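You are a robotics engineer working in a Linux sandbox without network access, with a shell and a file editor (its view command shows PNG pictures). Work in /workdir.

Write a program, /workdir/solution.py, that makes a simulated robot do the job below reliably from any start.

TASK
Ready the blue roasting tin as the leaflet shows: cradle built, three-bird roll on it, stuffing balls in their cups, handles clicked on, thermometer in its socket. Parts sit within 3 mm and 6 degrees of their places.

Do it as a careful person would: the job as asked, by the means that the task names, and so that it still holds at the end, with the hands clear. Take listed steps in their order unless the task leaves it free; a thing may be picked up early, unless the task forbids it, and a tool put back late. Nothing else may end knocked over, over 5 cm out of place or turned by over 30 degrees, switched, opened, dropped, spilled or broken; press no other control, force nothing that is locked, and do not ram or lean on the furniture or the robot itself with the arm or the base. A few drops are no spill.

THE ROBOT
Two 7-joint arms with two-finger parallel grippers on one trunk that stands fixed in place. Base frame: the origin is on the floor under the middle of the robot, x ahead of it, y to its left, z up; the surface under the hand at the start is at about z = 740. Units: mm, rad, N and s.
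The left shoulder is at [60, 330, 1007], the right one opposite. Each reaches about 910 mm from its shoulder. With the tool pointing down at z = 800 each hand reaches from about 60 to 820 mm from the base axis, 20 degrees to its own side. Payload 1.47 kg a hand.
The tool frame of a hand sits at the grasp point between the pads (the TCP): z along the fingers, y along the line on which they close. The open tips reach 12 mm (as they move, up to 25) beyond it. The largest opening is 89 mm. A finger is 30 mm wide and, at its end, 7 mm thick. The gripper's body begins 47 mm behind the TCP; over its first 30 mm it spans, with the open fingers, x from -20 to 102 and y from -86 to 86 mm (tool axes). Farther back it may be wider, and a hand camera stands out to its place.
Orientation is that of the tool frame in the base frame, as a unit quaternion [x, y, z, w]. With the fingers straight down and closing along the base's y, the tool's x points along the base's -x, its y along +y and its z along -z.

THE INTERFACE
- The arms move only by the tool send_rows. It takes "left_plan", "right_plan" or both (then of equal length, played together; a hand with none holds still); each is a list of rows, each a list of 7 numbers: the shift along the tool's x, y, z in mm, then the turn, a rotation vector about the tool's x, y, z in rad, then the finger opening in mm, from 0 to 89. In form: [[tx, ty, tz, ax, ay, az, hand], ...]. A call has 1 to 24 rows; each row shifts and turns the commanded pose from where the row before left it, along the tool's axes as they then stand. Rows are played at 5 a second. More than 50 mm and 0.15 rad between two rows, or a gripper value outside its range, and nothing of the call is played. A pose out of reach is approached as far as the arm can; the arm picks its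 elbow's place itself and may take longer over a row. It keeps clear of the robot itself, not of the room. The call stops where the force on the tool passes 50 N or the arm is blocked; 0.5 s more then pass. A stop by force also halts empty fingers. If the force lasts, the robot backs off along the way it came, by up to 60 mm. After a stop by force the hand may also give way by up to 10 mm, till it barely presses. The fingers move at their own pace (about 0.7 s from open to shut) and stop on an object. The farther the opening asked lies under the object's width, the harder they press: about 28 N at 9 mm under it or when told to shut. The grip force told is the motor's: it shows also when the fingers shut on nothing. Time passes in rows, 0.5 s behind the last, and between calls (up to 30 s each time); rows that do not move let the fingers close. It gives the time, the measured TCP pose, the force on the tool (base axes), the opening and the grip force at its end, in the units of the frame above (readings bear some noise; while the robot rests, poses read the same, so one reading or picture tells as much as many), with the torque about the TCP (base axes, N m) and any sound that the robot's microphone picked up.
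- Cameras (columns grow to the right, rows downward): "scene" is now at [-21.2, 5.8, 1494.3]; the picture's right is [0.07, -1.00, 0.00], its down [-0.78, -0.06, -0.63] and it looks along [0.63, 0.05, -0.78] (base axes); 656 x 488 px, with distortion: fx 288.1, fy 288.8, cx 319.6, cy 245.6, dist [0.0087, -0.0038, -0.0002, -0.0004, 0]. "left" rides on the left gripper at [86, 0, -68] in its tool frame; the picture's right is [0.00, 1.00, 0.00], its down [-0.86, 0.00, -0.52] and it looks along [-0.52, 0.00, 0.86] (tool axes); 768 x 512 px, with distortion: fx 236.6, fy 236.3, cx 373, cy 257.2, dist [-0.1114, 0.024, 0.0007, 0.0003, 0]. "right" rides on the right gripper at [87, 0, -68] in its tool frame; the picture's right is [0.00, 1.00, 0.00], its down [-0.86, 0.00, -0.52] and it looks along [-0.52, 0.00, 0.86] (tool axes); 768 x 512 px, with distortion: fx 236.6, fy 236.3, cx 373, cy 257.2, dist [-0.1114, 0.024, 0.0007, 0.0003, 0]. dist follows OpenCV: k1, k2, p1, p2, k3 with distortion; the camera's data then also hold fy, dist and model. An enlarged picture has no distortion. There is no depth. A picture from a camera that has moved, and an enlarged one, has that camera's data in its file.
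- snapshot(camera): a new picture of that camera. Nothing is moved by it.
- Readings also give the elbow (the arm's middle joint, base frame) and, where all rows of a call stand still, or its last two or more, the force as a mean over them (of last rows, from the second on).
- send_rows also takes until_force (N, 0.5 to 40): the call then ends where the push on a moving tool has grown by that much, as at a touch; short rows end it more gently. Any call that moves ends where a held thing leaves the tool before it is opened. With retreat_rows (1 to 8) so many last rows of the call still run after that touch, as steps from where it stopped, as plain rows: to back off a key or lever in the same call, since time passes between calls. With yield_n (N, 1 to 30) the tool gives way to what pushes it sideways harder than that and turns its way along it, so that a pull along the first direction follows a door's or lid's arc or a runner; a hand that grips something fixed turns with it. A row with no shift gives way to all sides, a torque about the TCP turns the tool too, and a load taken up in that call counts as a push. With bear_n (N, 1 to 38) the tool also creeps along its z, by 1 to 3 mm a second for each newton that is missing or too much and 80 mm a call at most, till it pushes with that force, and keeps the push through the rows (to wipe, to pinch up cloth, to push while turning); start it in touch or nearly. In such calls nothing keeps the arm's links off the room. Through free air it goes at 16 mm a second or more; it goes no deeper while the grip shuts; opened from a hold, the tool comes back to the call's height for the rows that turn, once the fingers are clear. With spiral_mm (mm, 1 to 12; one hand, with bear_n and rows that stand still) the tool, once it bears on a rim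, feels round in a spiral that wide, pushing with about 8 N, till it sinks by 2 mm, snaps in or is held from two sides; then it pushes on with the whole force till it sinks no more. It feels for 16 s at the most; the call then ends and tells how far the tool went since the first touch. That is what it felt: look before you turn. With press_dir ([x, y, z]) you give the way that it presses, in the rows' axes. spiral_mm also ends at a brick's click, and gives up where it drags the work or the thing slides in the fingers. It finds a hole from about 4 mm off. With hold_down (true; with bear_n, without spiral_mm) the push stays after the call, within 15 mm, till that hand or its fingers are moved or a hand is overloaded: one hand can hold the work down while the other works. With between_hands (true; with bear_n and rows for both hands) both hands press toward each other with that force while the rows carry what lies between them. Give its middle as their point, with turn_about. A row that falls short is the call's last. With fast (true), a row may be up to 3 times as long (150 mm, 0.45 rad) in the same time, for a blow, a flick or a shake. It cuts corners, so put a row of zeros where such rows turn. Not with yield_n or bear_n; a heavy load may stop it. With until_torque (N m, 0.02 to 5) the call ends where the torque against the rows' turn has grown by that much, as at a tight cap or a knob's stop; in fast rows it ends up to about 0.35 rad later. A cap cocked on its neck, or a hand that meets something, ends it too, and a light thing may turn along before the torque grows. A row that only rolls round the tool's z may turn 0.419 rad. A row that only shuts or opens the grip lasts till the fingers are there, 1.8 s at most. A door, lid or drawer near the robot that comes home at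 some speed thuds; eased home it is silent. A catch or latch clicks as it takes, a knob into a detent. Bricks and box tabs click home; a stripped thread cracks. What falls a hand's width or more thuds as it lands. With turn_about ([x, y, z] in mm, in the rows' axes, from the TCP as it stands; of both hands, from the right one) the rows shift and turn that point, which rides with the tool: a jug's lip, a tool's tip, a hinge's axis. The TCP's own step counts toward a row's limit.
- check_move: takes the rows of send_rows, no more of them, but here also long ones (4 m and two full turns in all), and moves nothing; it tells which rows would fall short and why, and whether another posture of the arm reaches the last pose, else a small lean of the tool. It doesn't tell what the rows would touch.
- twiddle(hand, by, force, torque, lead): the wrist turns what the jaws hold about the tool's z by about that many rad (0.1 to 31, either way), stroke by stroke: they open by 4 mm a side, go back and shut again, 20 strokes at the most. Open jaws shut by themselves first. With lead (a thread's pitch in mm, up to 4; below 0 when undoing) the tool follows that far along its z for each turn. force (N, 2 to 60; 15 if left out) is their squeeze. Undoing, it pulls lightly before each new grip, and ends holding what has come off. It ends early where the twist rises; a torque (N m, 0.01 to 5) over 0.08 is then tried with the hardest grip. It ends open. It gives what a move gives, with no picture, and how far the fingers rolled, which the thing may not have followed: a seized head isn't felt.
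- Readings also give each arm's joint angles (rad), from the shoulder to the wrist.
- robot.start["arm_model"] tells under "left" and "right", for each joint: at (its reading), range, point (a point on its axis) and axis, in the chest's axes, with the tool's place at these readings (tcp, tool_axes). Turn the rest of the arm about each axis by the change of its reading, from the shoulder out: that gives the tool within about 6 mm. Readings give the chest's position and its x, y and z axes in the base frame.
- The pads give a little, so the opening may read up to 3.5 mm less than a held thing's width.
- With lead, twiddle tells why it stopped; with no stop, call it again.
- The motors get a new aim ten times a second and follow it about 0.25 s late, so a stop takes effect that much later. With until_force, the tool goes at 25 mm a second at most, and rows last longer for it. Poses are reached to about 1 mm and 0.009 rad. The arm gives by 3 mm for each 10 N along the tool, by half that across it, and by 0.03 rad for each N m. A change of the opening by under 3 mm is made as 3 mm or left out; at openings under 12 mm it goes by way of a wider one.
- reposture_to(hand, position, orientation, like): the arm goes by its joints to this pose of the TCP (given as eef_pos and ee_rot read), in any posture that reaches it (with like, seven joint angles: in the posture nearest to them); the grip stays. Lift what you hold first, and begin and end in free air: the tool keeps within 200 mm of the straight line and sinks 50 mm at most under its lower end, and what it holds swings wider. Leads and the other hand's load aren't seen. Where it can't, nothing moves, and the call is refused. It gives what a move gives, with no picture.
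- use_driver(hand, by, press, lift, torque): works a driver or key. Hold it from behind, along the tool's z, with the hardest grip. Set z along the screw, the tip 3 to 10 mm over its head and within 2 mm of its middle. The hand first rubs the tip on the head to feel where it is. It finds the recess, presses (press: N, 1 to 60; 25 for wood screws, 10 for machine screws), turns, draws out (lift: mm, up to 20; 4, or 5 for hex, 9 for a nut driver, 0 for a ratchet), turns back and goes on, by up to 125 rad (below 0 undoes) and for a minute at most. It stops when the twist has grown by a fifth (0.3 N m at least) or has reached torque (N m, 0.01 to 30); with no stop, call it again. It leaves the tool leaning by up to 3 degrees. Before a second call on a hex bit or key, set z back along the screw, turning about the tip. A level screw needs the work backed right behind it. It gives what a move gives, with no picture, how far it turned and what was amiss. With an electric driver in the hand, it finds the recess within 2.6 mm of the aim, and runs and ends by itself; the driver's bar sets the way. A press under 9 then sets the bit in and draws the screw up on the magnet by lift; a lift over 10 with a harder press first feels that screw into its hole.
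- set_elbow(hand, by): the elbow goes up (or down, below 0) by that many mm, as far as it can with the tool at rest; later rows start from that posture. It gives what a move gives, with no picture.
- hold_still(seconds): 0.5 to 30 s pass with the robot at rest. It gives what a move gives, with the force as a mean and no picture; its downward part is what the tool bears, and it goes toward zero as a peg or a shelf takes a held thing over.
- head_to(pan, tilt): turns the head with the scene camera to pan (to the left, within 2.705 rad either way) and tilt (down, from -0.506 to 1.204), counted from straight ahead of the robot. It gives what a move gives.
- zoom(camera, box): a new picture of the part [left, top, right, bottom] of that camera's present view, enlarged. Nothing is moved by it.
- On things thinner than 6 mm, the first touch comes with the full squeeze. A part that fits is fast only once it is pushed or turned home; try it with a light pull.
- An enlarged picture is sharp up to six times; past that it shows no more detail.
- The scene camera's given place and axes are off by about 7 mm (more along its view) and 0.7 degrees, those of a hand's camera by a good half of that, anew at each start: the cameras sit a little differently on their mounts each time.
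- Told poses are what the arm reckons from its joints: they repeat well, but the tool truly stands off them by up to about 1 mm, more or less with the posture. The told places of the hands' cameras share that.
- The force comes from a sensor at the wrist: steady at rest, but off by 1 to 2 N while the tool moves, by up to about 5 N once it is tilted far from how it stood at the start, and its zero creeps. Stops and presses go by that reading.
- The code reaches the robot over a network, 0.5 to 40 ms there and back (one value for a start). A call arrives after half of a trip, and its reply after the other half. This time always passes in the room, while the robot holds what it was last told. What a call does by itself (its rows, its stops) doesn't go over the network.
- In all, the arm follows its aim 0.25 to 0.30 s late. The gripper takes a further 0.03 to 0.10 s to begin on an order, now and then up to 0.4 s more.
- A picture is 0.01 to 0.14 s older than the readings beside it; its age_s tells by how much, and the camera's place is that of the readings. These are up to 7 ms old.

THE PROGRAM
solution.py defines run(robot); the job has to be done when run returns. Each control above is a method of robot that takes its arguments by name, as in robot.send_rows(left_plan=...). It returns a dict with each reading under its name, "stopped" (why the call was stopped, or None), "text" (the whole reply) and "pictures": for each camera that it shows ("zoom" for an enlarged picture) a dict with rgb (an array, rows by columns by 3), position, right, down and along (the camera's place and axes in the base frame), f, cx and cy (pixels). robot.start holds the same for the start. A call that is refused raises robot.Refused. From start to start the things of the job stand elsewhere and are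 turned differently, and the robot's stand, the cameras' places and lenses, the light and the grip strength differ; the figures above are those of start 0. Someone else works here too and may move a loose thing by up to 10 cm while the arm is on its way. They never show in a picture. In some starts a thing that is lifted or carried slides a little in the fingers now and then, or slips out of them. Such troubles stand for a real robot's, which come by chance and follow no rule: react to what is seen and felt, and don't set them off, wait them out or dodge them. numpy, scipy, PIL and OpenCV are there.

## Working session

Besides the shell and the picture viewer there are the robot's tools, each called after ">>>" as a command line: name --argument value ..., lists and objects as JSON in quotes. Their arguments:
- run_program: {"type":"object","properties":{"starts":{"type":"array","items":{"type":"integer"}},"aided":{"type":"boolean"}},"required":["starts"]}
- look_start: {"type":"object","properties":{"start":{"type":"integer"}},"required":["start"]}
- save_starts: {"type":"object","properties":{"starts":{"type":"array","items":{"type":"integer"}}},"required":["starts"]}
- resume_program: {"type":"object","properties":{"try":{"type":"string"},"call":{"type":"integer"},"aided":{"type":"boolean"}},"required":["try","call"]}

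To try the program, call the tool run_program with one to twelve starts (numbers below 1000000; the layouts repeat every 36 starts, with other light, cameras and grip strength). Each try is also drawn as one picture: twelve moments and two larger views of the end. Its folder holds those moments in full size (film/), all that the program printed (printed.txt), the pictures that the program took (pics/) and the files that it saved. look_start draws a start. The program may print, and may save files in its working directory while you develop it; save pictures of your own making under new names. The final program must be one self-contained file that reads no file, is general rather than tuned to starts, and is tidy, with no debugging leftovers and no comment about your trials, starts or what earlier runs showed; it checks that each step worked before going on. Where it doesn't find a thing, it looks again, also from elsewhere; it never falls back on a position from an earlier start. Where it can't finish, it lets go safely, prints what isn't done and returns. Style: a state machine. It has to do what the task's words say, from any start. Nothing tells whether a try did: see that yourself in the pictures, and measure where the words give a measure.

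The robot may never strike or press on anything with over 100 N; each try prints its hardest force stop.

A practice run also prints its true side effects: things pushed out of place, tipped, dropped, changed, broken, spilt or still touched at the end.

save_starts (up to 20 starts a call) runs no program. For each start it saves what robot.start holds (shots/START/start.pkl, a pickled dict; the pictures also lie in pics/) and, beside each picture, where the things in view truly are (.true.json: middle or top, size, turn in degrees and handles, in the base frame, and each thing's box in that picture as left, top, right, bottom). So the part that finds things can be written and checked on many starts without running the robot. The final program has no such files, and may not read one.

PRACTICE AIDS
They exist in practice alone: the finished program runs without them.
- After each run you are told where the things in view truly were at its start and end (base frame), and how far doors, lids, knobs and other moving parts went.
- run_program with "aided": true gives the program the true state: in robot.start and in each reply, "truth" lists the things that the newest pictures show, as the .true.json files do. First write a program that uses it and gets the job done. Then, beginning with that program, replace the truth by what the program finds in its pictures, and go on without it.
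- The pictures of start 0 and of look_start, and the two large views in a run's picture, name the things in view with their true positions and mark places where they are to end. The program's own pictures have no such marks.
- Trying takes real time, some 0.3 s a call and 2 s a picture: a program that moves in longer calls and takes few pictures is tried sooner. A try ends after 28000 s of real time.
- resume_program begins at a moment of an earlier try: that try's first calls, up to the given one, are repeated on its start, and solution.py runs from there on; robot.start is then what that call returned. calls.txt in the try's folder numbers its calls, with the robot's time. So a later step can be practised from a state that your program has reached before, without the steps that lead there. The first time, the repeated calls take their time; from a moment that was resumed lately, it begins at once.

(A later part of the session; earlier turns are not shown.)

```bash
cd /workdir && sed -n 300,600p src/80_job.py
```

```text
        hand, move, thing = self.hand, self.move, self.move.thing
        hand.opening = move.opening
        if max(apart(hand.aim, backed(move.pick))) > 8:
            self.travel(backed(move.pick))
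        hand.go(backed(move.pick, 32))
        T = self.world.fit([hand.picture(round_about(thing, 15))], thing, level_span(thing.pose, 8, 5))
        if T is None or apart(T, thing.pose)[0] > 4:
            hand.go(backed(move.pick))
            self.lose_sight_of(thing)
        if hand.feel(move.pick, 15, 4) and hand.pose[2, 3] > move.pick[2, 3] + 1.5:
            hand.go(backed(move.pick))
            hand.failures.append(move.pick)
            raise Setback("the fingers met something on their way down")

    def drag(self):
        hand, move = self.hand, self.move
        self.approach()
        for _ in range(6):
            if not hand.feel(raised(move.put, hand.aim[2, 3] - move.put[2, 3]), 25, 14):
                break
        hand.go(backed(hand.aim))
        self.world.loose.remove(move.thing)
        self.shifts += 1
        return State.SURVEY

    def grasp(self):
        world, hand, move, kind = self.world, self.hand, self.move, self.move.thing.kind
        self.approach()
        if move.grip.sink and not hand.stopped:
            hand.feel(backed(move.pick, -move.grip.sink), 3, 1.5)
        (hand.pinch if kind in (BALL, ROLL) else hand.open_to)(move.grip.width - kind.bite)
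        if not self.gripping():
            hand.open_to(move.opening)
            hand.go(backed(move.pick))
            hand.failures.append(move.pick)
            raise Setback(f"the fingers missed the {kind.name}")
        world.loose.remove(move.thing)
        world.held = held = Thing(kind, inverse(hand.pose) @ move.pick @ inverse(move.grip.pose))
        log("held", untwist(held.pose @ move.grip.pose))  #dev
        held.pose[1, 3] = inverse(move.grip.pose)[1, 3]
        if kind in (FRAME, HANDLE):
            held.pose = squared_up(held.pose)
        if kind is not BALL:
            self.seen = self.fit_held(self.picture_held(), held.pose, (2.5, 1.5, 2.5), (0.7, 1.5, 0.7))
        return State.LIFT

    def gripping(self):
        return 2.5 < self.hand.gap < self.move.grip.width + 3 and self.hand.squeeze > 1

    def picture_held(self):
        held = self.world.held
        return self.hand.picture(round_about(Thing(held.kind, self.hand.pose @ held.pose), 10))

    def fit_held(self, picture, pose, slides, turns):
        """The held part's pose in the tool frame as the picture has it, within slides and turns (tool axes) of pose."""
        kind, axes = self.world.held.kind, np.abs(pose[:3, :3].T).round(1)
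        T = self.world.fit([picture], Thing(kind.squashed or kind, picture.tool @ pose), np.r_[axes @ slides, axes @ turns])
        if T is not None: log("  in hand", untwist(inverse(picture.tool) @ T @ self.move.grip.pose))  #dev
        return pose if T is None else inverse(picture.tool) @ T

    def has_slid(self):
        """Whether the held part has moved in the fingers since it was last seen; if so, its pose is corrected."""
        held = self.world.held
        if not self.gripping():
            raise Setback(f"the {held.kind.name} has slipped out of the fingers")
        if held.kind is BALL:
            return False
        picture, shape = self.picture_held(), (held.kind.squashed or held.kind).shape
        poses = [self.seen, self.fit_held(picture, self.seen, (5, 0, 5), (0, 5, 0)),
                 self.fit_held(picture, self.seen, (15, 0, 15), (0, 25, 0))]
        proofs = [support([picture], shape, picture.tool @ pose) for pose in poses]
        log("  slid?", np.round(proofs, 2))  #dev
        now = poses[np.argmax(proofs - np.array([0, 0.08, 0.13]))]
        if now is self.seen:
            return False
        log("SLID", untwist(now @ inverse(self.seen))); print("slid", held.kind.name, untwist(now @ inverse(self.seen)).round(1))  #dev
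        held.pose, self.seen = now @ inverse(self.seen) @ held.pose, now
        return True

    def lift(self):
        hand = self.hand
        if not hand.go(raised(hand.aim, 50), 60):
            raise Setback(f"the {self.world.held.kind.name} didn't come up")
        self.has_slid()
        return State.CARRY

    # ------------------------------------------------------------ states: putting it in its place

    def goal_aside(self):
        """Where to lay the held part down on the table, or None."""
        world, move, held = self.world, self.move, self.world.held
        planned = move.put @ inverse(move.grip.pose)
        for spots in ([planned] * move.shifts, rest_spots(world, Thing(held.kind, planned))):
            goals = [T @ twin for T in spots for twin in held.kind.twins]
            goal = plan_put(world, self.hand, move.grip.width, goals) if goals else None
            if goal is not None:
                return goal
        return None

    def carry(self):
        world, hand, move, held = self.world, self.hand, self.move, self.world.held
        seat = None if move.grip.rough else plan_put(world, hand, move.grip.width, seats(world, world.due()))
        afresh = held.kind is not FRAME and self.setbacks % 3 == 2
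        aside = self.goal_aside() if seat is None or afresh else None
        goal, move.place = (seat, world.due()) if aside is None else (aside, None)
        if goal is None:
            raise Setback(f"there is nowhere to put the {held.kind.name}")
        self.travel(raised(goal @ inverse(held.pose), 50))
        if move.place:
            on_tin = inverse(world.tin.pose) @ goal
            self.sight_tin([hand.picture(round_about(world.tin, 10))])
            goal = world.tin.pose @ on_tin
            if held.kind is HANDLE:
                goal = self.over_pegs(goal)
        if self.has_slid():
            return State.CARRY
        move.put = goal @ inverse(held.pose)
        return State.SEAT

    def over_pegs(self, goal):
        """A handle's goal, set over the pegs of its frame as they stand: a frame can lean in its slot."""
        world, hover = self.world, self.hand.aim
        frame = min((part for part in world.placed if part.kind is FRAME), key=lambda part: apart(part.pose, goal)[0])
        pictures = self.look(round_about(frame, 8), self.beside(hover, (0, 45, 0)), self.beside(hover, (0, -45, 0)))
        self.travel(hover)
        T = world.fit(pictures, frame, [2, 2, 2, 0.3, 3, 0.6])
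        if T is None:
            raise Setback("a frame isn't in its slot")
        return flat(*carry(T, (0, 0, 87)) - 4.3 * Z, yaw_of(goal) + wrap(yaw_of(T) - yaw_of(frame.pose)))

    def seat(self):
        hand, move, kind = self.hand, self.move, self.world.held.kind
        entry = move.place.entry if move.place else 3
        if move.place and kind is FRAME:
            self.tip_in()
        elif move.place and kind in (HANDLE, THERMOMETER):
            self.enter(raised(move.put, entry + 3), 9)
        elif move.place and kind is BALL:
            if self.enter(raised(move.put, 24), 19):
                hand.feel(raised(move.put, 5), 3, 2)
        else:
            hand.settle(raised(move.put, entry + 4))
        hand.feel(raised(hand.aim, move.put[2, 3] - hand.aim[2, 3] - 2.5), *{BALL: (3, 2), ROLL: (3, 3)}.get(kind, (5, 5)))
        height = hand.pose[2, 3] - move.put[2, 3]
        log("seat height", height, "error", hand.pose[:2, 3] - move.put[:2, 3])  #dev
        if not self.gripping():
            raise Setback(f"the {kind.name} has slipped out of the fingers")
        if move.place and height > (4 if kind is FRAME else 7):
            hand.failures.append(move.put)
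            raise Setback(f"the {kind.name} doesn't go down into its place")
        if move.place and kind is HANDLE and not (hand.snapped or hand.press(32) or self.is_fast()):
            raise Setback("the handle doesn't click on")
        if move.place and kind is THERMOMETER:
            deeper = (raised(move.put, -depth) for depth in (18, 12, 6))
            hand.feel(next((T for T in deeper if self.world.clutter().round_hand(T, hand.gap + 6) > 1.5), hand.aim), 8, 4)
        return State.RELEASE

    def enter(self, above, depth):
        """Lowers the held part from above by depth; where it is stopped, tries again to the side. True if it had to."""
        hand = self.hand
        for probe in PROBES:
            hand.settle(shift(*probe) @ above)
            if not hand.feel(raised(hand.aim, -depth), 3, 5):
                log("entered at", probe)  #dev
                return any(probe)
            hand.go(raised(hand.aim, above[2, 3] - hand.aim[2, 3]), 30)
            if not self.gripping():
                break
        hand.failures.append(self.move.put)
        raise Setback(f"the {self.world.held.kind.name} doesn't find its way in")

    def tip_in(self):
        """Enters a frame in its slot: one corner first, along to the slot's end, and then the other corner."""
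        hand, held = self.hand, self.world.held
        frame = self.move.put @ held.pose
        end = -np.sign(frame[:3, 1] @ (frame[:3, 3] - shoulder(hand.side)))

        def tool(inset, height, tilt):
            corner = shift(0, end * 57.8)
            return frame @ corner @ shift(0, -end * inset, height) @ turn(X, -end * tilt) @ inverse(held.pose @ corner)

        self.enter(tool(2.5, 23, 3.5), 8.5)
        correction = shift(*(hand.aim[:3, 3] - tool(2.5, 14.5, 3.5)[:3, 3]))
        hand.feel(correction @ tool(-1.5, 14.5, 3.5), 3, 2.5)
        correction = shift(*(hand.aim[:3, 3] - tool(0, 14.5, 3.5)[:3, 3]))
        hand.feel(correction @ tool(0, 14.5, 0), 6, 6)
        log("tipped in", correction[:3, 3], hand.pose[2, 3] - self.move.put[2, 3])  #dev

    def is_fast(self):
        """Tries the held part with a light pull."""
        hand, aim = self.hand, self.hand.aim
        fast = hand.feel(raised(aim, 6), 3, 2.5)
        hand.feel(aim, 5, 10)
        return fast

    def release(self):
        world, hand, move = self.world, self.hand, self.move
        move.thing.pose, world.held = hand.pose @ world.held.pose, None
        hand.open_to(move.grip.width + move.thing.kind.slack)
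        hand.go(backed(hand.aim, 25), 40)
        hand.go(backed(hand.aim, 45))
        if not move.place:
            world.loose.append(move.thing)
            self.shifts += 1
            self.setbacks += self.setbacks % 3 == 2
            return State.CHOOSE
        move.place.part = move.thing
        world.move_tin(world.tin.pose)
        return State.CHECK

    def check(self):
        hover, place = self.hand.aim, self.move.place
        pictures = self.look(round_about(self.world.tin, 10), hover, self.beside(hover, place.kind.sidestep))
        self.sight_tin(pictures)
        if not self.world.verify(pictures, place, TOLERANCE + 0.2 * self.setbacks):
            self.leads.append(self.world.tin.pose[:3, 3])
            raise Setback(f"the {place.kind.name} doesn't sit right")
        self.setbacks = self.shifts = 0
        return State.CHOOSE

    def inspect(self):
        """Another look at the uppermost parts, which only lie in their places and could have been shifted since."""
        world, hand = self.world, self.hand
        poses = (viewpoint(hand, world.clutter(), carry(world.tin.pose, (x, 0, 20)), 250) for x in (-50, 50))
        pictures = self.look(round_about(world.tin, 10), *(T for T in poses if T is not None))
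        if pictures:
            self.sight_tin(pictures)
            world.verify_shown(pictures, (ROLL, BALL) if any(part.kind is ROLL for part in world.placed) else (FRAME, ROD))
            self.leads.append(world.tin.pose[:3, 3])
        return State.CHOOSE

    # ------------------------------------------------------------ states: trouble, and the end

    def recover(self):
        world, hand = self.world, self.hand
        self.setbacks += 1
        dropped = world.held and not self.gripping()
        if dropped:
            print("LOST", world.held.kind.name, hand.pose[:3, 3].round(), _CALLS[0]); log("LOST", world.held.kind.name)  #dev
            world.held, self.leads = None, [hand.pose[:3, 3]]
        if not hand.parked and hand.aim[2, 3] < TABLE + 150:
            hand.feel(within_reach(hand.side, raised(hand.aim, 40)), 25, 15)
        if self.setbacks > PATIENCE:
            return State.FINISH
        if not self.calibrated:
            return State.START
        if dropped:
            return State.INSPECT
        return State.CHOOSE if self.leads and not world.held else State.SURVEY

    def finish(self):
        world, hand = self.world, self.hand
        if world.held:
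            with suppress(Exception):
                goal = self.goal_aside()
                self.travel(tool_pose((*free_spots(world)[0], 900), 0) if goal is None
                            else raised(goal @ inverse(world.held.pose), 30))
            with suppress(Exception):
                if not hand.parked:
                    hand.feel(raised(hand.aim, TABLE - carry(hand.aim, world.held.skin)[:, 2].min()), 15, 4)
                    hand.open_to(self.move.opening)
                    hand.go(backed(hand.aim))
                    world.held = None
        with suppress(Exception):
            self.park()
        undone = Counter(place.kind.name for place in world.places if not place.part)
        if undone:
            print(f"Stopped because {self.trouble}. Not in place:", ", ".join(f"{n} x {name}" for name, n in undone.items()))
        return State.DONE


def run(robot):
    Job(robot).run()
```

```bash
cd /workdir && cat src/70_plan.py
```

```text
# ---------------------------------------------------------------- choosing grips and paths

HOVER, LEAST_ROOM = 70.0, 0.6


@dataclass(eq=False)
class Move:
    """One hand takes a thing with the tool at pick, and lets go of it with the tool at put.

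    place is None where the thing is only shifted, and grip too where the fingers, open by opening, only drag it."""

    hand: Hand
    thing: Thing
    grip: Grip
    opening: float
    pick: np.ndarray
    put: np.ndarray
    place: Place = None
    shifts: bool = True


def backed(T, by=HOVER):
    return T @ shift(0, 0, -by)


class Options:
    """Tool poses for one end of a move, by grip, site and twin. The room round one is checked once it is a favourite."""

    def __init__(self, hand, holds, sites, clutter_at, spread):
        self.side, self.holds, self.clutter_at, self.spread = hand.side, holds, clutter_at, spread
        self.poses = poses = sites @ np.array([grip.pose for grip in holds])[:, None, None]
        lean = np.degrees(np.arccos(np.clip(-poses[..., 2, 2], -1, 1)))
        heights = sites[..., 2, 3] - sites[..., 2, 3].min(-1, keepdims=True)
        self.costs = np.where(lean < 62, 0.03 * lean + 0.5 * heights, np.inf)
        for variants in (poses, backed(poses), raised(poses, 50)):
            able = np.isfinite(self.costs)
            self.costs[able] += strain(hand.side, variants[able]) / 3
        for T in hand.failures:
            self.costs += 6 * (np.abs(poses - T).max(-2) @ [25, 25, 25, 1] < 9)
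        self.checked = np.zeros(self.costs.shape, bool)

    def best(self):
        return self.costs.reshape(len(self.costs), -1).min(1)

    def favourite(self, k):
        return (k, *np.unravel_index(self.costs[k].argmin(), self.costs.shape[1:]))

    def settled(self, k):
        """Whether the favourite with grip k has been checked before; checks it otherwise."""
        index = self.favourite(k)
        if self.checked[index]:
            return True
        T, clutter, shut, room = self.poses[index], self.clutter_at(index[1]), self.holds[k].width, 12.0
        wide = shut + self.spread
        for pose, gap in ((T, wide), (T, shut), (backed(T, 20), wide), (backed(T), wide), (raised(T, 20), shut),
                          (raised(T, 50), shut)):
            room = clutter.round_hand(pose, gap, room) if room > LEAST_ROOM else room
        for pose in (T, backed(T), raised(T, 50)):
            room = min(room, clutter.round_arm(self.side, pose) / 2) if room > LEAST_ROOM else room
        self.costs[index] += 6 / room - 6 / 12 if room > LEAST_ROOM else np.inf
        self.checked[index] = True
        return False


def plan_move(world, hands, things, goals, rough=False):
    """The easiest way to take one of the things to one of the goal poses, or None. The first hand is preferred."""
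    kind = things[0].kind
    holds = [grip for grip in kind.grips if rough or not grip.rough]
    starts = np.array([thing.pose for thing in things])[:, None] @ np.array(kind.twins)
    round_thing = functools.cache(lambda k: world.clutter(things[k]))
    round_goal = world.clutter(things[0] if len(things) == 1 else None)
    choices = [(hand, Options(hand, holds, starts, round_thing, kind.margin),
                Options(hand, holds, np.array(goals)[None], lambda _: round_goal, kind.slack)) for hand in hands]
    extras = np.add.outer(0.7 * np.arange(len(hands)), [grip.cost for grip in holds])
    while True:
        totals = np.array([picks.best() + puts.best() for _, picks, puts in choices]) + extras
        choice, k = np.unravel_index(totals.argmin(), totals.shape)
        if np.isinf(totals[choice, k]):
            return None
        hand, picks, puts = choices[choice]
        if puts.settled(k) and picks.settled(k):
            pick, put = picks.favourite(k), puts.favourite(k)
            return Move(hand, things[pick[1]], holds[k], holds[k].width + kind.margin, picks.poses[pick], puts.poses[put])


def plan_put(world, hand, width, goals):
    """The best of the goal poses for the thing that the hand holds, or None."""
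    held, clutter = world.held, world.clutter()
    puts = Options(hand, [Grip(inverse(held.pose), width)], np.array(goals)[None], lambda _: clutter,
                   held.kind.slack)
    while np.isfinite(puts.best()[0]):
        if puts.settled(0):
            return goals[puts.favourite(0)[2]]
    return None


def seats(world, place):
    """All the poses in which a part may be let go of at its place."""
    twins = place.kind.twins
    if place.kind is BALL:
        twins = [raised(T, by) for T in spins(Z, (90, 98, 82), HALF_TURNS) for by in (0, 5, 9)]
    if place.kind is THERMOMETER:
        twins = [raised(T, 18) for T in twins]
    return world.tin.pose @ place.pose @ np.array(twins)


def free_spots(world, without=None):
    """Spots on the free table in front of the robot, the handiest first."""
    xs, ys = np.arange(max(world.bounds()[0][0] + 60, 300), 640, 20), np.arange(-300, 400, 20)
    spots = np.array([spot for spot in itertools.product(xs, ys) if world.floor((*spot, 0)) == TABLE])
    spots = spots[cKDTree(world.clutter(without).points[:, :2]).query(spots)[0] > 45]
    return spots[np.argsort(np.linalg.norm((spots - [400, 0]) * [1, 1.3], axis=1))]


def rest_spots(world, thing, count=14):
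    """Poses in which the thing could be laid down on the free table."""
    kind, low = thing.kind, world.bounds()[0]
    taken = cKDTree(world.clutter(thing).points[:, :2])
    rest, chosen, poses = list(kind.rests.values())[-1][-1], [], []
    for spot in free_spots(world, thing):
        if len(chosen) < count and all(np.linalg.norm(spot - other) > 50 for other in chosen):
            turned = [flat(*spot, TABLE, yaw) @ rest for yaw in np.arange(0, kind.period or 1, 30)]
            turned = [T for T in turned if taken.query(carry(T, kind.shape.skin[::5])[:, :2])[0].min() > 25
                      and carry(T, kind.shape.skin)[:, 0].min() > low[0] + 25]
            chosen, poses = chosen + [spot] * bool(turned), poses + turned
    return poses


def plan_relay(world, hands, things, goals):
    """A move to a spot from which a second move reaches one of the goals."""
    kind = things[0].kind
    stops = [Thing(kind, T) for T in rest_spots(world, things[0])]
    for _ in range(4):
        onward = plan_move(world, world.hands, stops, goals) if stops else None
        if not onward:
            return None
        move = plan_move(world, hands, things, onward.thing.pose @ np.array(kind.twins), rough=True)
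        if move:
            return move
        stops.remove(onward.thing)
    return None


def plan_drag(world, hands, thing):
    """A move that hooks the fingers behind a handle, at its middle or else at one end, and draws it toward free room."""
    clutter, inward = world.clutter(thing), unit((*free_spots(world)[0], TABLE) - thing.pose[:3, 3])
    hooks = [(0, 60, distance) for distance in (90, 75, 60, 45, 30)] + [(along, 4, 35) for along in (20, -20, 48, -48)]
    for (along, opening, distance), lean, twin, flip, hand in itertools.product(hooks, (15, 25, 35, 42, 49), HALF_TURNS,
                                                                                HALF_TURNS, hands):
        toward = thing.pose @ twin @ turn(Z, 90)
        pick = (toward @ shift(-12 - 9.5 * np.tan(np.radians(lean)), along, -2) @ turn(X, 180) @ turn(Y, -lean)
                @ shift(-15, 0, -fingertips(opening)) @ flip)
        slides = [shift(*toward[:3, 0] * by) for by in np.linspace(0, distance, 5)]
        poses = [slide @ T for slide in slides[::2] for T in (pick, backed(pick))]
        if (toward[:3, 0] @ inward > 0.2 and np.isfinite(strain(hand.side, np.array(poses))).all()
                and all(clutter.gap_to(carry(slide, thing.skin)) > 5 for slide in slides[1:])
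                and all(clutter.round(hand.side, T, opening) > 2 for T in poses)):
            return Move(hand, thing, None, opening, pick, slides[-1] @ pick)
    return None


def plan_step(world, hands, things, place):
    """A move straight to the place, or else one that makes such a move possible."""
    goals = seats(world, place)
    move = plan_move(world, hands, things, goals)
    if move:
        move.place, move.shifts = place, False
    move = move or plan_relay(world, hands, things, goals)
    for thing in things if place.kind is HANDLE else ():
        move = move or plan_drag(world, hands, thing)
    return move


def within_reach(side, T):
    """T, drawn in toward the shoulder as far as the arm needs."""
    inward = unit((shoulder(side) - T[:3, 3]) * [1, 1, 0])
    poses = np.array([shift(*(inward * by)) @ T for by in range(0, 200, 10)])
    return poses[(posture(side, poses)[0][:, 3] > 0.66).argmax()]


def detours(side, A, B):
    """Ways from A to B as lists of stops: straight, then over ever higher arches, then round by chance."""
    def lifted(T, height):
        return within_reach(side, raised(T, height - T[2, 3])) if height > T[2, 3] else T

    for height in (0, 850, 875, 900, 930, 970):
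        yield [A, lifted(A, height), lifted(B, height), B]
    random = np.random.default_rng(0)
    for k in range(400):
        stops = []
        for near, far in ((A, B), (B, A)):
            T = (near if random.random() < 0.7 else far).copy()
            T[:3, 3] = near[:3, 3] + (far - near)[:3, 3] * random.uniform(0, 0.5)
            scatter = (30 + k / 3) * random.normal([-0.4, -0.4 * side, 0.8], 0.7)
            scatter[2] = max(scatter[2], min(A[2, 3], B[2, 3]) - T[2, 3])
            stops.append(within_reach(side, shift(*scatter) @ T))
        yield [A, *stops, B]


def plan_path(hand, goal, clutter, load=None):
    """Straight legs from the hand's pose to goal that keep clear, or None. load: points on what the hand holds."""
    def room(T):
        space = clutter.round(hand.side, T, max(hand.opening, hand.gap), 16)
        if load is not None:
            points = carry(T, load)
            space = min(space, clutter.gap_to(points), points[:, 2].min() - TABLE)
        return space

    def passable(path):
        if np.abs(np.diff(posture(hand.side, path)[0], axis=0)).max() > 0.6:
            return False
        if np.isinf(strain(hand.side, path[2:], 0.15)).any():
            return False
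        needs = np.min([0.7 * space - 1 + 0.08 * np.linalg.norm(path[:, :3, 3] - T[:3, 3], axis=1)
                        for T, space in ends], 0)
        return all(room(path[k]) >= min(needs[k], 14) for k in np.random.default_rng(0).permutation(len(path)))

    ends = [(T, room(T)) for T in (hand.aim, goal)]
    for stops in detours(hand.side, hand.aim, goal):
        legs = [sweep(hand.side, A, B) for A, B in zip(stops, stops[1:]) if A is not B]
        if passable(np.concatenate(legs)):
            return legs
    return None


def stretches(legs):
    """The legs, cut up and grouped so that the tool turns only a little in each group: the elbow drifts as it turns."""
    groups = [[]]
    for leg in legs:
        first, *others = np.array_split(leg, int(sum(apart(A, B)[1] for A, B in zip(leg, leg[1:])) / 50) + 1)
        groups[-1].append(first)
        groups += [[piece] for piece in others]
    return groups


def viewpoint(hand, clutter, point, distance, twist_by=0.0):
    """A pose from which the hand's camera sees the point, the camera's side turned by twist_by from outward."""
    outward = unit((point - shoulder(hand.side))[:2])
    yaw = np.degrees(np.arctan2(outward[1], outward[0])) + twist_by
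    for farther, lean, slant in itertools.product((0, 40, 90), (0, 15, 30), (26, 13, 0)):
        T = tool_pose((0, 0, 0), yaw, outward * lean)
        ray = carry(T @ turn(Y, -slant), Z)
        T = shift(*(point - (distance + farther) * ray - carry(T, hand.camera_on_tool[:3, 3]))) @ T
        if strain(hand.side, T) < 3 and clutter.round(hand.side, T, hand.opening) > 18:
            return T
    return None
```

```bash
cd /workdir && cat src/60_world.py; cat src/15_dev.py
```

```text
# ---------------------------------------------------------------- what is known about the table

class Setback(Exception):
    """A step didn't work out."""


class World:
    """Poses are in the base frame, but that of the held part is in the tool frame.

    doubts are finds that a close look did not bear out. sightings counts close looks at the tin where it now stands."""

    def __init__(self, hands=()):
        self.hands, self.steps = hands, leaflet_steps()
        self.room = Thing(ROOM, flat(230, 570, TABLE, 0))
        self.tin = self.tray = self.stand = self.held = None
        self.leaflets, self.racks, self.loose, self.doubts = [], {}, [], []
        self.lumps, self.cached, self.sightings = np.zeros((0, 3)), (None, None), 0

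    @property
    def places(self):
        return [place for step in self.steps for place in step]

    @property
    def placed(self):
        return [place.part for place in self.places if place.part]

    def due(self):
        """The next place to fill: of the empty ones in the first unfinished step, the hardest to reach."""
        def distance(place):
            return min(np.linalg.norm((self.tin.pose @ place.pose)[:3, 3] - shoulder(side)) for side in (1, -1))

        empty = ([place for place in step if not place.part] for step in self.steps)
        return max(next(filter(None, empty), []), key=distance, default=None)

    def missing(self, kind):
        return kind.count - sum(thing.kind is kind for thing in (*self.placed, *self.loose, self.held) if thing)

    def mistakes(self):
        return [thing for thing in self.doubts if sum(overlap(thing, other) for other in self.doubts) > 1]

    def things(self, without=None):
        things = self.room, *self.leaflets, *self.racks.values(), self.tin, self.tray, self.stand, *self.placed, *self.loose
        return [thing for thing in things if thing and thing is not without]

    def clutter(self, without=None):
        things = self.things(without)
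        state = (len(self.lumps), *(thing.pose.tobytes() for thing in things))
        if state != self.cached[0]:
            self.cached = state, Clutter(np.concatenate([self.lumps] + [thing.skin for thing in things]))
        return self.cached[1]

    def bounds(self):
        """The corners of the part of the table on which the kit may lie."""
        return self.room.pose[:2, 3] + [10, -980], self.room.pose[:2, 3] + [770, -10]

    def in_tin(self, point):
        return (np.abs(carry(inverse(self.tin.pose), point)[:2]) < (148, 108)).all()

    def floor(self, point):
        on_tray = self.tray and (np.abs(carry(inverse(self.tray.pose), point)[:2]) < 116).all()
        return TABLE + TIN_FLOOR * bool(on_tray or self.in_tin(point))

    def move_tin(self, T):
        self.tin.pose = flat(*T[:2, 3], TABLE, yaw_of(T))
        for place in self.places:
            if place.part:
                place.part.pose = self.tin.pose @ place.pose

    def shade(self, pictures, thing):
        """Tells the pictures what may stand between them and the thing."""
        near = [other for other in self.things(thing) if np.linalg.norm(other.pose[:3, 3] - thing.pose[:3, 3]) < 290]
        for picture in pictures:
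            picture.screens = [*picture.fingers, *(solid for other in near for solid in other.solids)]
            if self.held and picture.fingers and thing.kind not in (self.held.kind, self.held.kind.squashed):
                picture.screens += list(self.held.kind.shape.solids_at(picture.tool @ self.held.pose))

    def fit(self, pictures, thing, *spans):
        """The thing's pose by close pictures, or None if they don't bear it out. A later span has to fit clearly better."""
        kind, best, needed = thing.kind, None, thing.kind.proof
        self.shade(pictures, thing)
        for span in spans:
            T, proof = kind.locate(pictures, thing.pose, span)
            log("  fit", kind.name, pv(T), "moved", untwist(inverse(thing.pose) @ T), "proof", proof)  #dev
            _FITS.append((kind.name, [p.number for p in pictures], [p.pose for p in pictures], T, proof))  #dev
            if proof > needed:
                best, needed = T, proof + 0.07
        return best

    def find_room(self, picture, span):
        T, proof = locate([picture], ROOM.shape, self.room.pose, [span, span, 0, 0, 0, 0], 1.0)
        log("room", pv(T), proof)  #dev
        if proof < 0.2:
            raise Setback("the table's edges are not in sight")
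        return T

    def find_leaflets(self, view):
        T, proof = locate([view.picture], LEAFLET.shape, self.room.pose @ shift(608, -430), [100, 100, 0, 0, 0, 3], 1.5)
        log("leaflet", pv(T), proof)  #dev
        if proof < 0.4:
            raise Setback("the leaflet is not in sight")
        self.leaflets = [Thing(LEAFLET, T), Thing(LEAFLET, T @ shift(-12, -715))]

    def find_tin(self, view):
        if self.tin and self.in_view(view, self.tin, 1.5):
            return
        found = view.hunt(TIN, *self.bounds(), wipe=False)
        if not found:
            raise Setback("the tin is not in sight")
        ends, self.sightings = [found[0].pose @ flip for flip in HALF_TURNS], 0
        if self.placed:
            self.move_tin(min(ends, key=lambda T: apart(T, self.tin.pose)[1]))
        else:
            self.tin = Thing(TIN, max(ends, key=lambda T: support([view.picture], TIN.shape, T)))
        log("tin", pv(self.tin.pose))  #dev

    def share_shown(self, pictures, thing):
        """How much of the thing's outline is in these pictures and not hidden by something else."""
        def count(framed):
            return sum(len(picture.outline(thing.kind.shape, thing.pose, framed=framed)[0]) for picture in pictures)

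        self.shade(pictures, thing)
        shown = count(True)
        for picture in pictures:
            picture.screens = []
        return shown / max(count(False), 1)

    def in_view(self, view, thing, share):
        """Whether the view shows the thing about where it is thought to be, with that share of the usual proof."""
        self.shade([view.whole], thing)
        proof = locate([view.whole], thing.kind.shape, thing.pose, level_span(thing.pose, 5, 0), 1.0)[1]
        log("  in view", thing.kind.name, pv(thing.pose), proof)  #dev
        return bool(proof > share * thing.kind.proof)

    def forget_absent(self, view):
        self.loose = [thing for thing in self.loose
                      if self.share_shown([view.whole], thing) < 0.5 or self.in_view(view, thing, 0.7)]

    def hunt(self, view, kind, count=1):
        things = view.hunt(kind, *self.bounds(), count, self.loose + self.mistakes()) if count > 0 else []
        for thing in things:
            height = thing.pose[2, 3] + self.floor(thing.pose[:3, 3]) - TABLE
            thing.pose[:3, 3] = view.picture.at_height(view.picture.project(thing.pose[:3, 3]), height)
            log("  found", kind.name, pv(thing.pose))  #dev
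        return things

    def find_parts(self, view):
        """Adds the loose parts that the view shows clearly to those that are known. Returns those that need a close look."""
        for thing in (*self.leaflets, self.tin, *self.placed, *self.loose):
            view.cover(thing)
        self.tray = self.tray or next(iter(view.hunt(TRAY, *self.bounds(), wipe=False)), None)
        self.stand = self.stand or next(iter(self.hunt(view, STAND)), None)
        if self.stand:
            view.cover(self.stand)
        for kind in (ROLL, BALL, HANDLE):
            self.loose += self.hunt(view, kind, self.missing(kind))
        for kind, rack in RACKS.items():
            for row in self.hunt(view, rack.row, self.missing(kind) // kind.count):
                self.racks[kind] = Thing(rack.kind, row.pose)
                self.loose += [Thing(kind, row.pose @ slot) for slot in rack.slots]
        suspects = [thing for kind in RACKS for thing in self.hunt(view, kind, self.missing(kind))]
        for thing in filter(None, (self.tray, *self.racks.values())):
            view.cover(thing)
        lumps = view.lumps()
        self.lumps = lumps[lumps[:, 0] > self.bounds()[0][0]]
        view.wipe(morph(view.masks["tinted"] | view.masks["brown"], cv2.MORPH_DILATE, 9))
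        if self.missing(THERMOMETER):
            suspects += self.hunt(view, THERMOMETER, 2)
            suspects += [Thing(THERMOMETER, self.stand.pose @ IN_STAND)] if self.stand else []
        return suspects

    def verify(self, pictures, place, tolerance):
        """Measures a part against its place. One that is off counts as loose again, and one that isn't seen as lost."""
        thing = place.part
        spans = [[6, 6, 1, 0, 0, 0]] if thing.kind is BALL else [[6, 6, 0, 0, 0, 3], [6, 6, 6, 3, 3, 3]]
        T = self.fit(pictures, thing, *spans)
        log("placed", thing.kind.name, None if T is None else untwist(inverse(thing.pose) @ T))  #dev
        if T is not None:
            miss = np.linalg.norm((T - thing.pose)[:3, 3] * [1, 1, 0.6])
            if miss < tolerance or thing.kind is HANDLE:
                return True
            thing.pose = T
            self.loose.append(thing)
        place.part = None
        return False

    def verify_shown(self, pictures, kinds):
        for place in self.places:
            if place.part and place.kind in kinds and self.share_shown(pictures, place.part) > 0.65:
                self.verify(pictures, place, 3.0)

    def adopt(self):
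        """Counts loose parts as placed that already sit in a place of the present step."""
        step = next((step for step in self.steps if not all(place.part for place in step)), [])
        for place, thing in itertools.product(step, self.loose):
            if not place.part and thing.kind is place.kind and thing.kind is not HANDLE and thing in self.loose:
                twins = self.tin.pose @ place.pose @ np.array(place.kind.twins)
                if any(distance < 1.5 and angle < 8 for distance, angle in (apart(T, thing.pose) for T in twins)):
                    self.loose.remove(thing)
                    place.part = thing

    def take_stock(self, pictures):
        """Checks the known parts against close pictures; those that have gone count as missing."""
        for thing in list(self.loose):
            if self.share_shown(pictures, thing) > 0.65:
                T = self.fit(pictures, thing, level_span(thing.pose, 6, 4, 2, 1))
                if T is None:
                    self.loose.remove(thing)
                else:
                    thing.pose = T

    def could_lie(self, thing):
        """Whether the thing would rest on the table or on something known, rather than be sunk in or float."""
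        lowest = thing.skin[:, 2].min() - TABLE
        return -4 < lowest < 8 or (lowest > 0 and self.clutter().gap_to(thing.skin) < 6)

    def find_strays(self, pictures, kind, point, reach, certainty):
        """Adds the missing parts of a kind that the pictures show for certain within reach of point. Returns likely ones."""
        while self.missing(kind):
            found = strays(self, pictures, kind, point, reach)
            log("strays", kind.name, [(pv(t.pose), round(float(p), 2)) for t, p in found[:4]])  #dev
            if not found or found[0][1] < certainty:
                return [thing for thing, proof in found[:2] if proof > kind.proof]
            thing = found[0][0]
            _FITS.append((kind.name, [p.number for p in pictures], [p.pose for p in pictures], thing.pose, found[0][1]))  #dev
            self.loose.append(thing)
            self.lumps = self.lumps[cKDTree(thing.skin[:, :2]).query(self.lumps[:, :2])[0] > 25]
        return []


def strays(world, pictures, kind, point, reach):
    """Things of a kind that would account for what the known things leave unexplained, with their proof, the best first."""
    known, leads = world.things(), []
    rests = [T for some in kind.rests.values() for T in some] + list(kind.tumbles)
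    for picture in pictures:
        picture.screens = [*picture.fingers, *(solid for board in world.leaflets for solid in board.solids)]
        view = Overview(from_above([picture], point - reach - 130, point + reach + 130))
        view.picture.screens = picture.screens
        view.picture = view.picture.without(known)
        for board in world.leaflets:
            view.cover(board)
        leads += view.leads(kind, kind.colour or "edges", rests, point[:2] - reach, point[:2] + reach, True)[:15]
    views, tried, found = [picture.without(known) for picture in pictures], [], []
    for _, T in sorted(leads, key=lambda lead: -lead[0]):
        if len(tried) < 12 and not any(distance < 10 and angle < 15 for distance, angle in (apart(T, S) for S in tried)):
            tried.append(T)
            T, proof = kind.locate(views, T, level_span(T, 12, 6, 20, 12), 1.0)
            if proof > 0.7 * kind.proof:
                found.append(max((T, proof), kind.locate(views, T, level_span(T, 5, 5, 5, 10)), key=lambda find: find[1]))
    things, others = [], [other for other in world.loose + world.placed if other.kind is kind]
    for T, proof in sorted(found, key=lambda find: -find[1]):
        thing = Thing(kind, T)
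        if world.could_lie(thing) and not any(apart(other.pose, T)[0] < 5 for other in others):
            things.append((thing, proof))
            others.append(thing)
    return things


import pickle, time, json  #dev
_LOG = []; _FITS = []; _CALLS = [0, 0, 0]  #dev
def log(*a):  #dev
    if not _LOG: _LOG.append(open("log.txt", "w") if "OFFLINE" not in globals() else None); np.set_printoptions(precision=2, suppress=True, linewidth=200)  #dev
    print(*[round(float(v), 2) if isinstance(v, (float, np.floating)) else v for v in a], file=_LOG[0], flush=True)  #dev
def log_reply(h, r):  #dev
    _CALLS[0] += hasattr(h, 'aim')  #dev
    extra = [l for l in r["text"].split("\n") if not l.startswith(("left_", "right_", "t:", "chest", "head pan", "left joints al", "right joints al", "stopped in"))]  #dev
    e = untwist(inverse(h.aim) @ h.pose) if hasattr(h, "aim") else 0  #dev
    log("   ", h.name[0], "t", r["t"], h.pose[:3, 3], "e", e, "F", h.force, "M", h.torque, "gap", h.gap, h.squeeze, "q", "[" + " ".join("%.3f" % a for a in h.joints) + "]", (r["stopped"] or "")[:(300 if "left the" in (r["stopped"] or "") else 90)], " | ".join(extra)[:300])  #dev
def pv(T):  #dev
    return "(%.1f %.1f %.1f yaw %.1f z %.3f %.3f %.3f)" % (*T[:3, 3], yaw_of(T), *T[:3, 2])  #dev
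STOP = [99]  #dev
def _plain(o, memo, robot):  #dev
    if id(o) in memo: return ("ref", memo[id(o)])  #dev
    if o is robot: return ("robot",)  #dev
    if type(o).__name__ == "Wrapped": return ("robot",)  #dev
    if isinstance(o, Kind): return ("kind", o.name if o.name != "rack" else [k for k, r in RACKS.items() if r.kind is o][0].name + " rack")  #dev
    if isinstance(o, (Clutter, Picture, Exception)): return ("v", None)  #dev
    if isinstance(o, np.ndarray) and o.dtype == np.uint8: return ("rgb", o.shape)  #dev
    if isinstance(o, (list, tuple)): return (type(o).__name__, [_plain(x, memo, robot) for x in o])  #dev
    if isinstance(o, dict): return ("dict", [(_plain(k, memo, robot), _plain(x, memo, robot)) for k, x in o.items()])  #dev
    if type(o).__name__ in globals() and hasattr(o, "__dict__") and not isinstance(o, Enum):  #dev
        memo[id(o)] = n = len(memo); return ("obj", type(o).__name__, n, {k: _plain(x, memo, robot) for k, x in o.__dict__.items() if k != "cached"})  #dev
    return ("v", o) if not isinstance(o, Enum) else ("state", o.name)  #dev
def _revive(p, memo, robot):  #dev
    t = p[0]  #dev
    if t == "ref": return memo[p[1]]  #dev
    if t == "robot": return robot  #dev
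    if t == "state": return State[p[1]]  #dev
    if t == "kind": return {**{k.name: k for k in globals().values() if isinstance(k, Kind)}, **{k.name + " rack": r.kind for k, r in RACKS.items()}}[p[1]]  #dev
    if t == "rgb": return np.zeros(p[1], np.uint8)  #dev
    if t in ("list", "tuple"): return {"list": list, "tuple": tuple}[t](_revive(x, memo, robot) for x in p[1])  #dev
    if t == "dict": return {_revive(k, memo, robot): _revive(x, memo, robot) for k, x in p[1]}  #dev
    if t == "obj":  #dev
        memo[p[2]] = o = object.__new__(globals()[p[1]])  #dev
        if p[1] == "World": o.cached = (None, None)  #dev
        for k, x in p[3].items(): setattr(o, k, _revive(x, memo, robot))  #dev
        return o  #dev
    return p[1]  #dev
_STATES = []; _SEARCHES = []  #dev
def checkpoint(job, state):  #dev
    if "OFFLINE" in globals(): return  #dev
    if state.name in ("CHOOSE", "SEAT", "RECOVER", "CARRY", "FINISH", "RELEASE", "INSPECT", "DONE"):  #dev
        log("checkpoint", len(_STATES), "call", _CALLS[0] + _CALLS[2]); _STATES.append((state.name, _CALLS[0] + _CALLS[2], _plain(job, {}, job.robot)))  #dev
        pickle.dump(_STATES[-1], open("state%03d.pkl" % (len(_STATES) - 1), "wb")); pickle.dump(_FITS, open("fits.pkl", "wb"))  #dev
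        if state.name == "CHOOSE" and len(job.world.placed) >= STOP[0]: Job.choose = lambda s: State.FINISH  #dev
```

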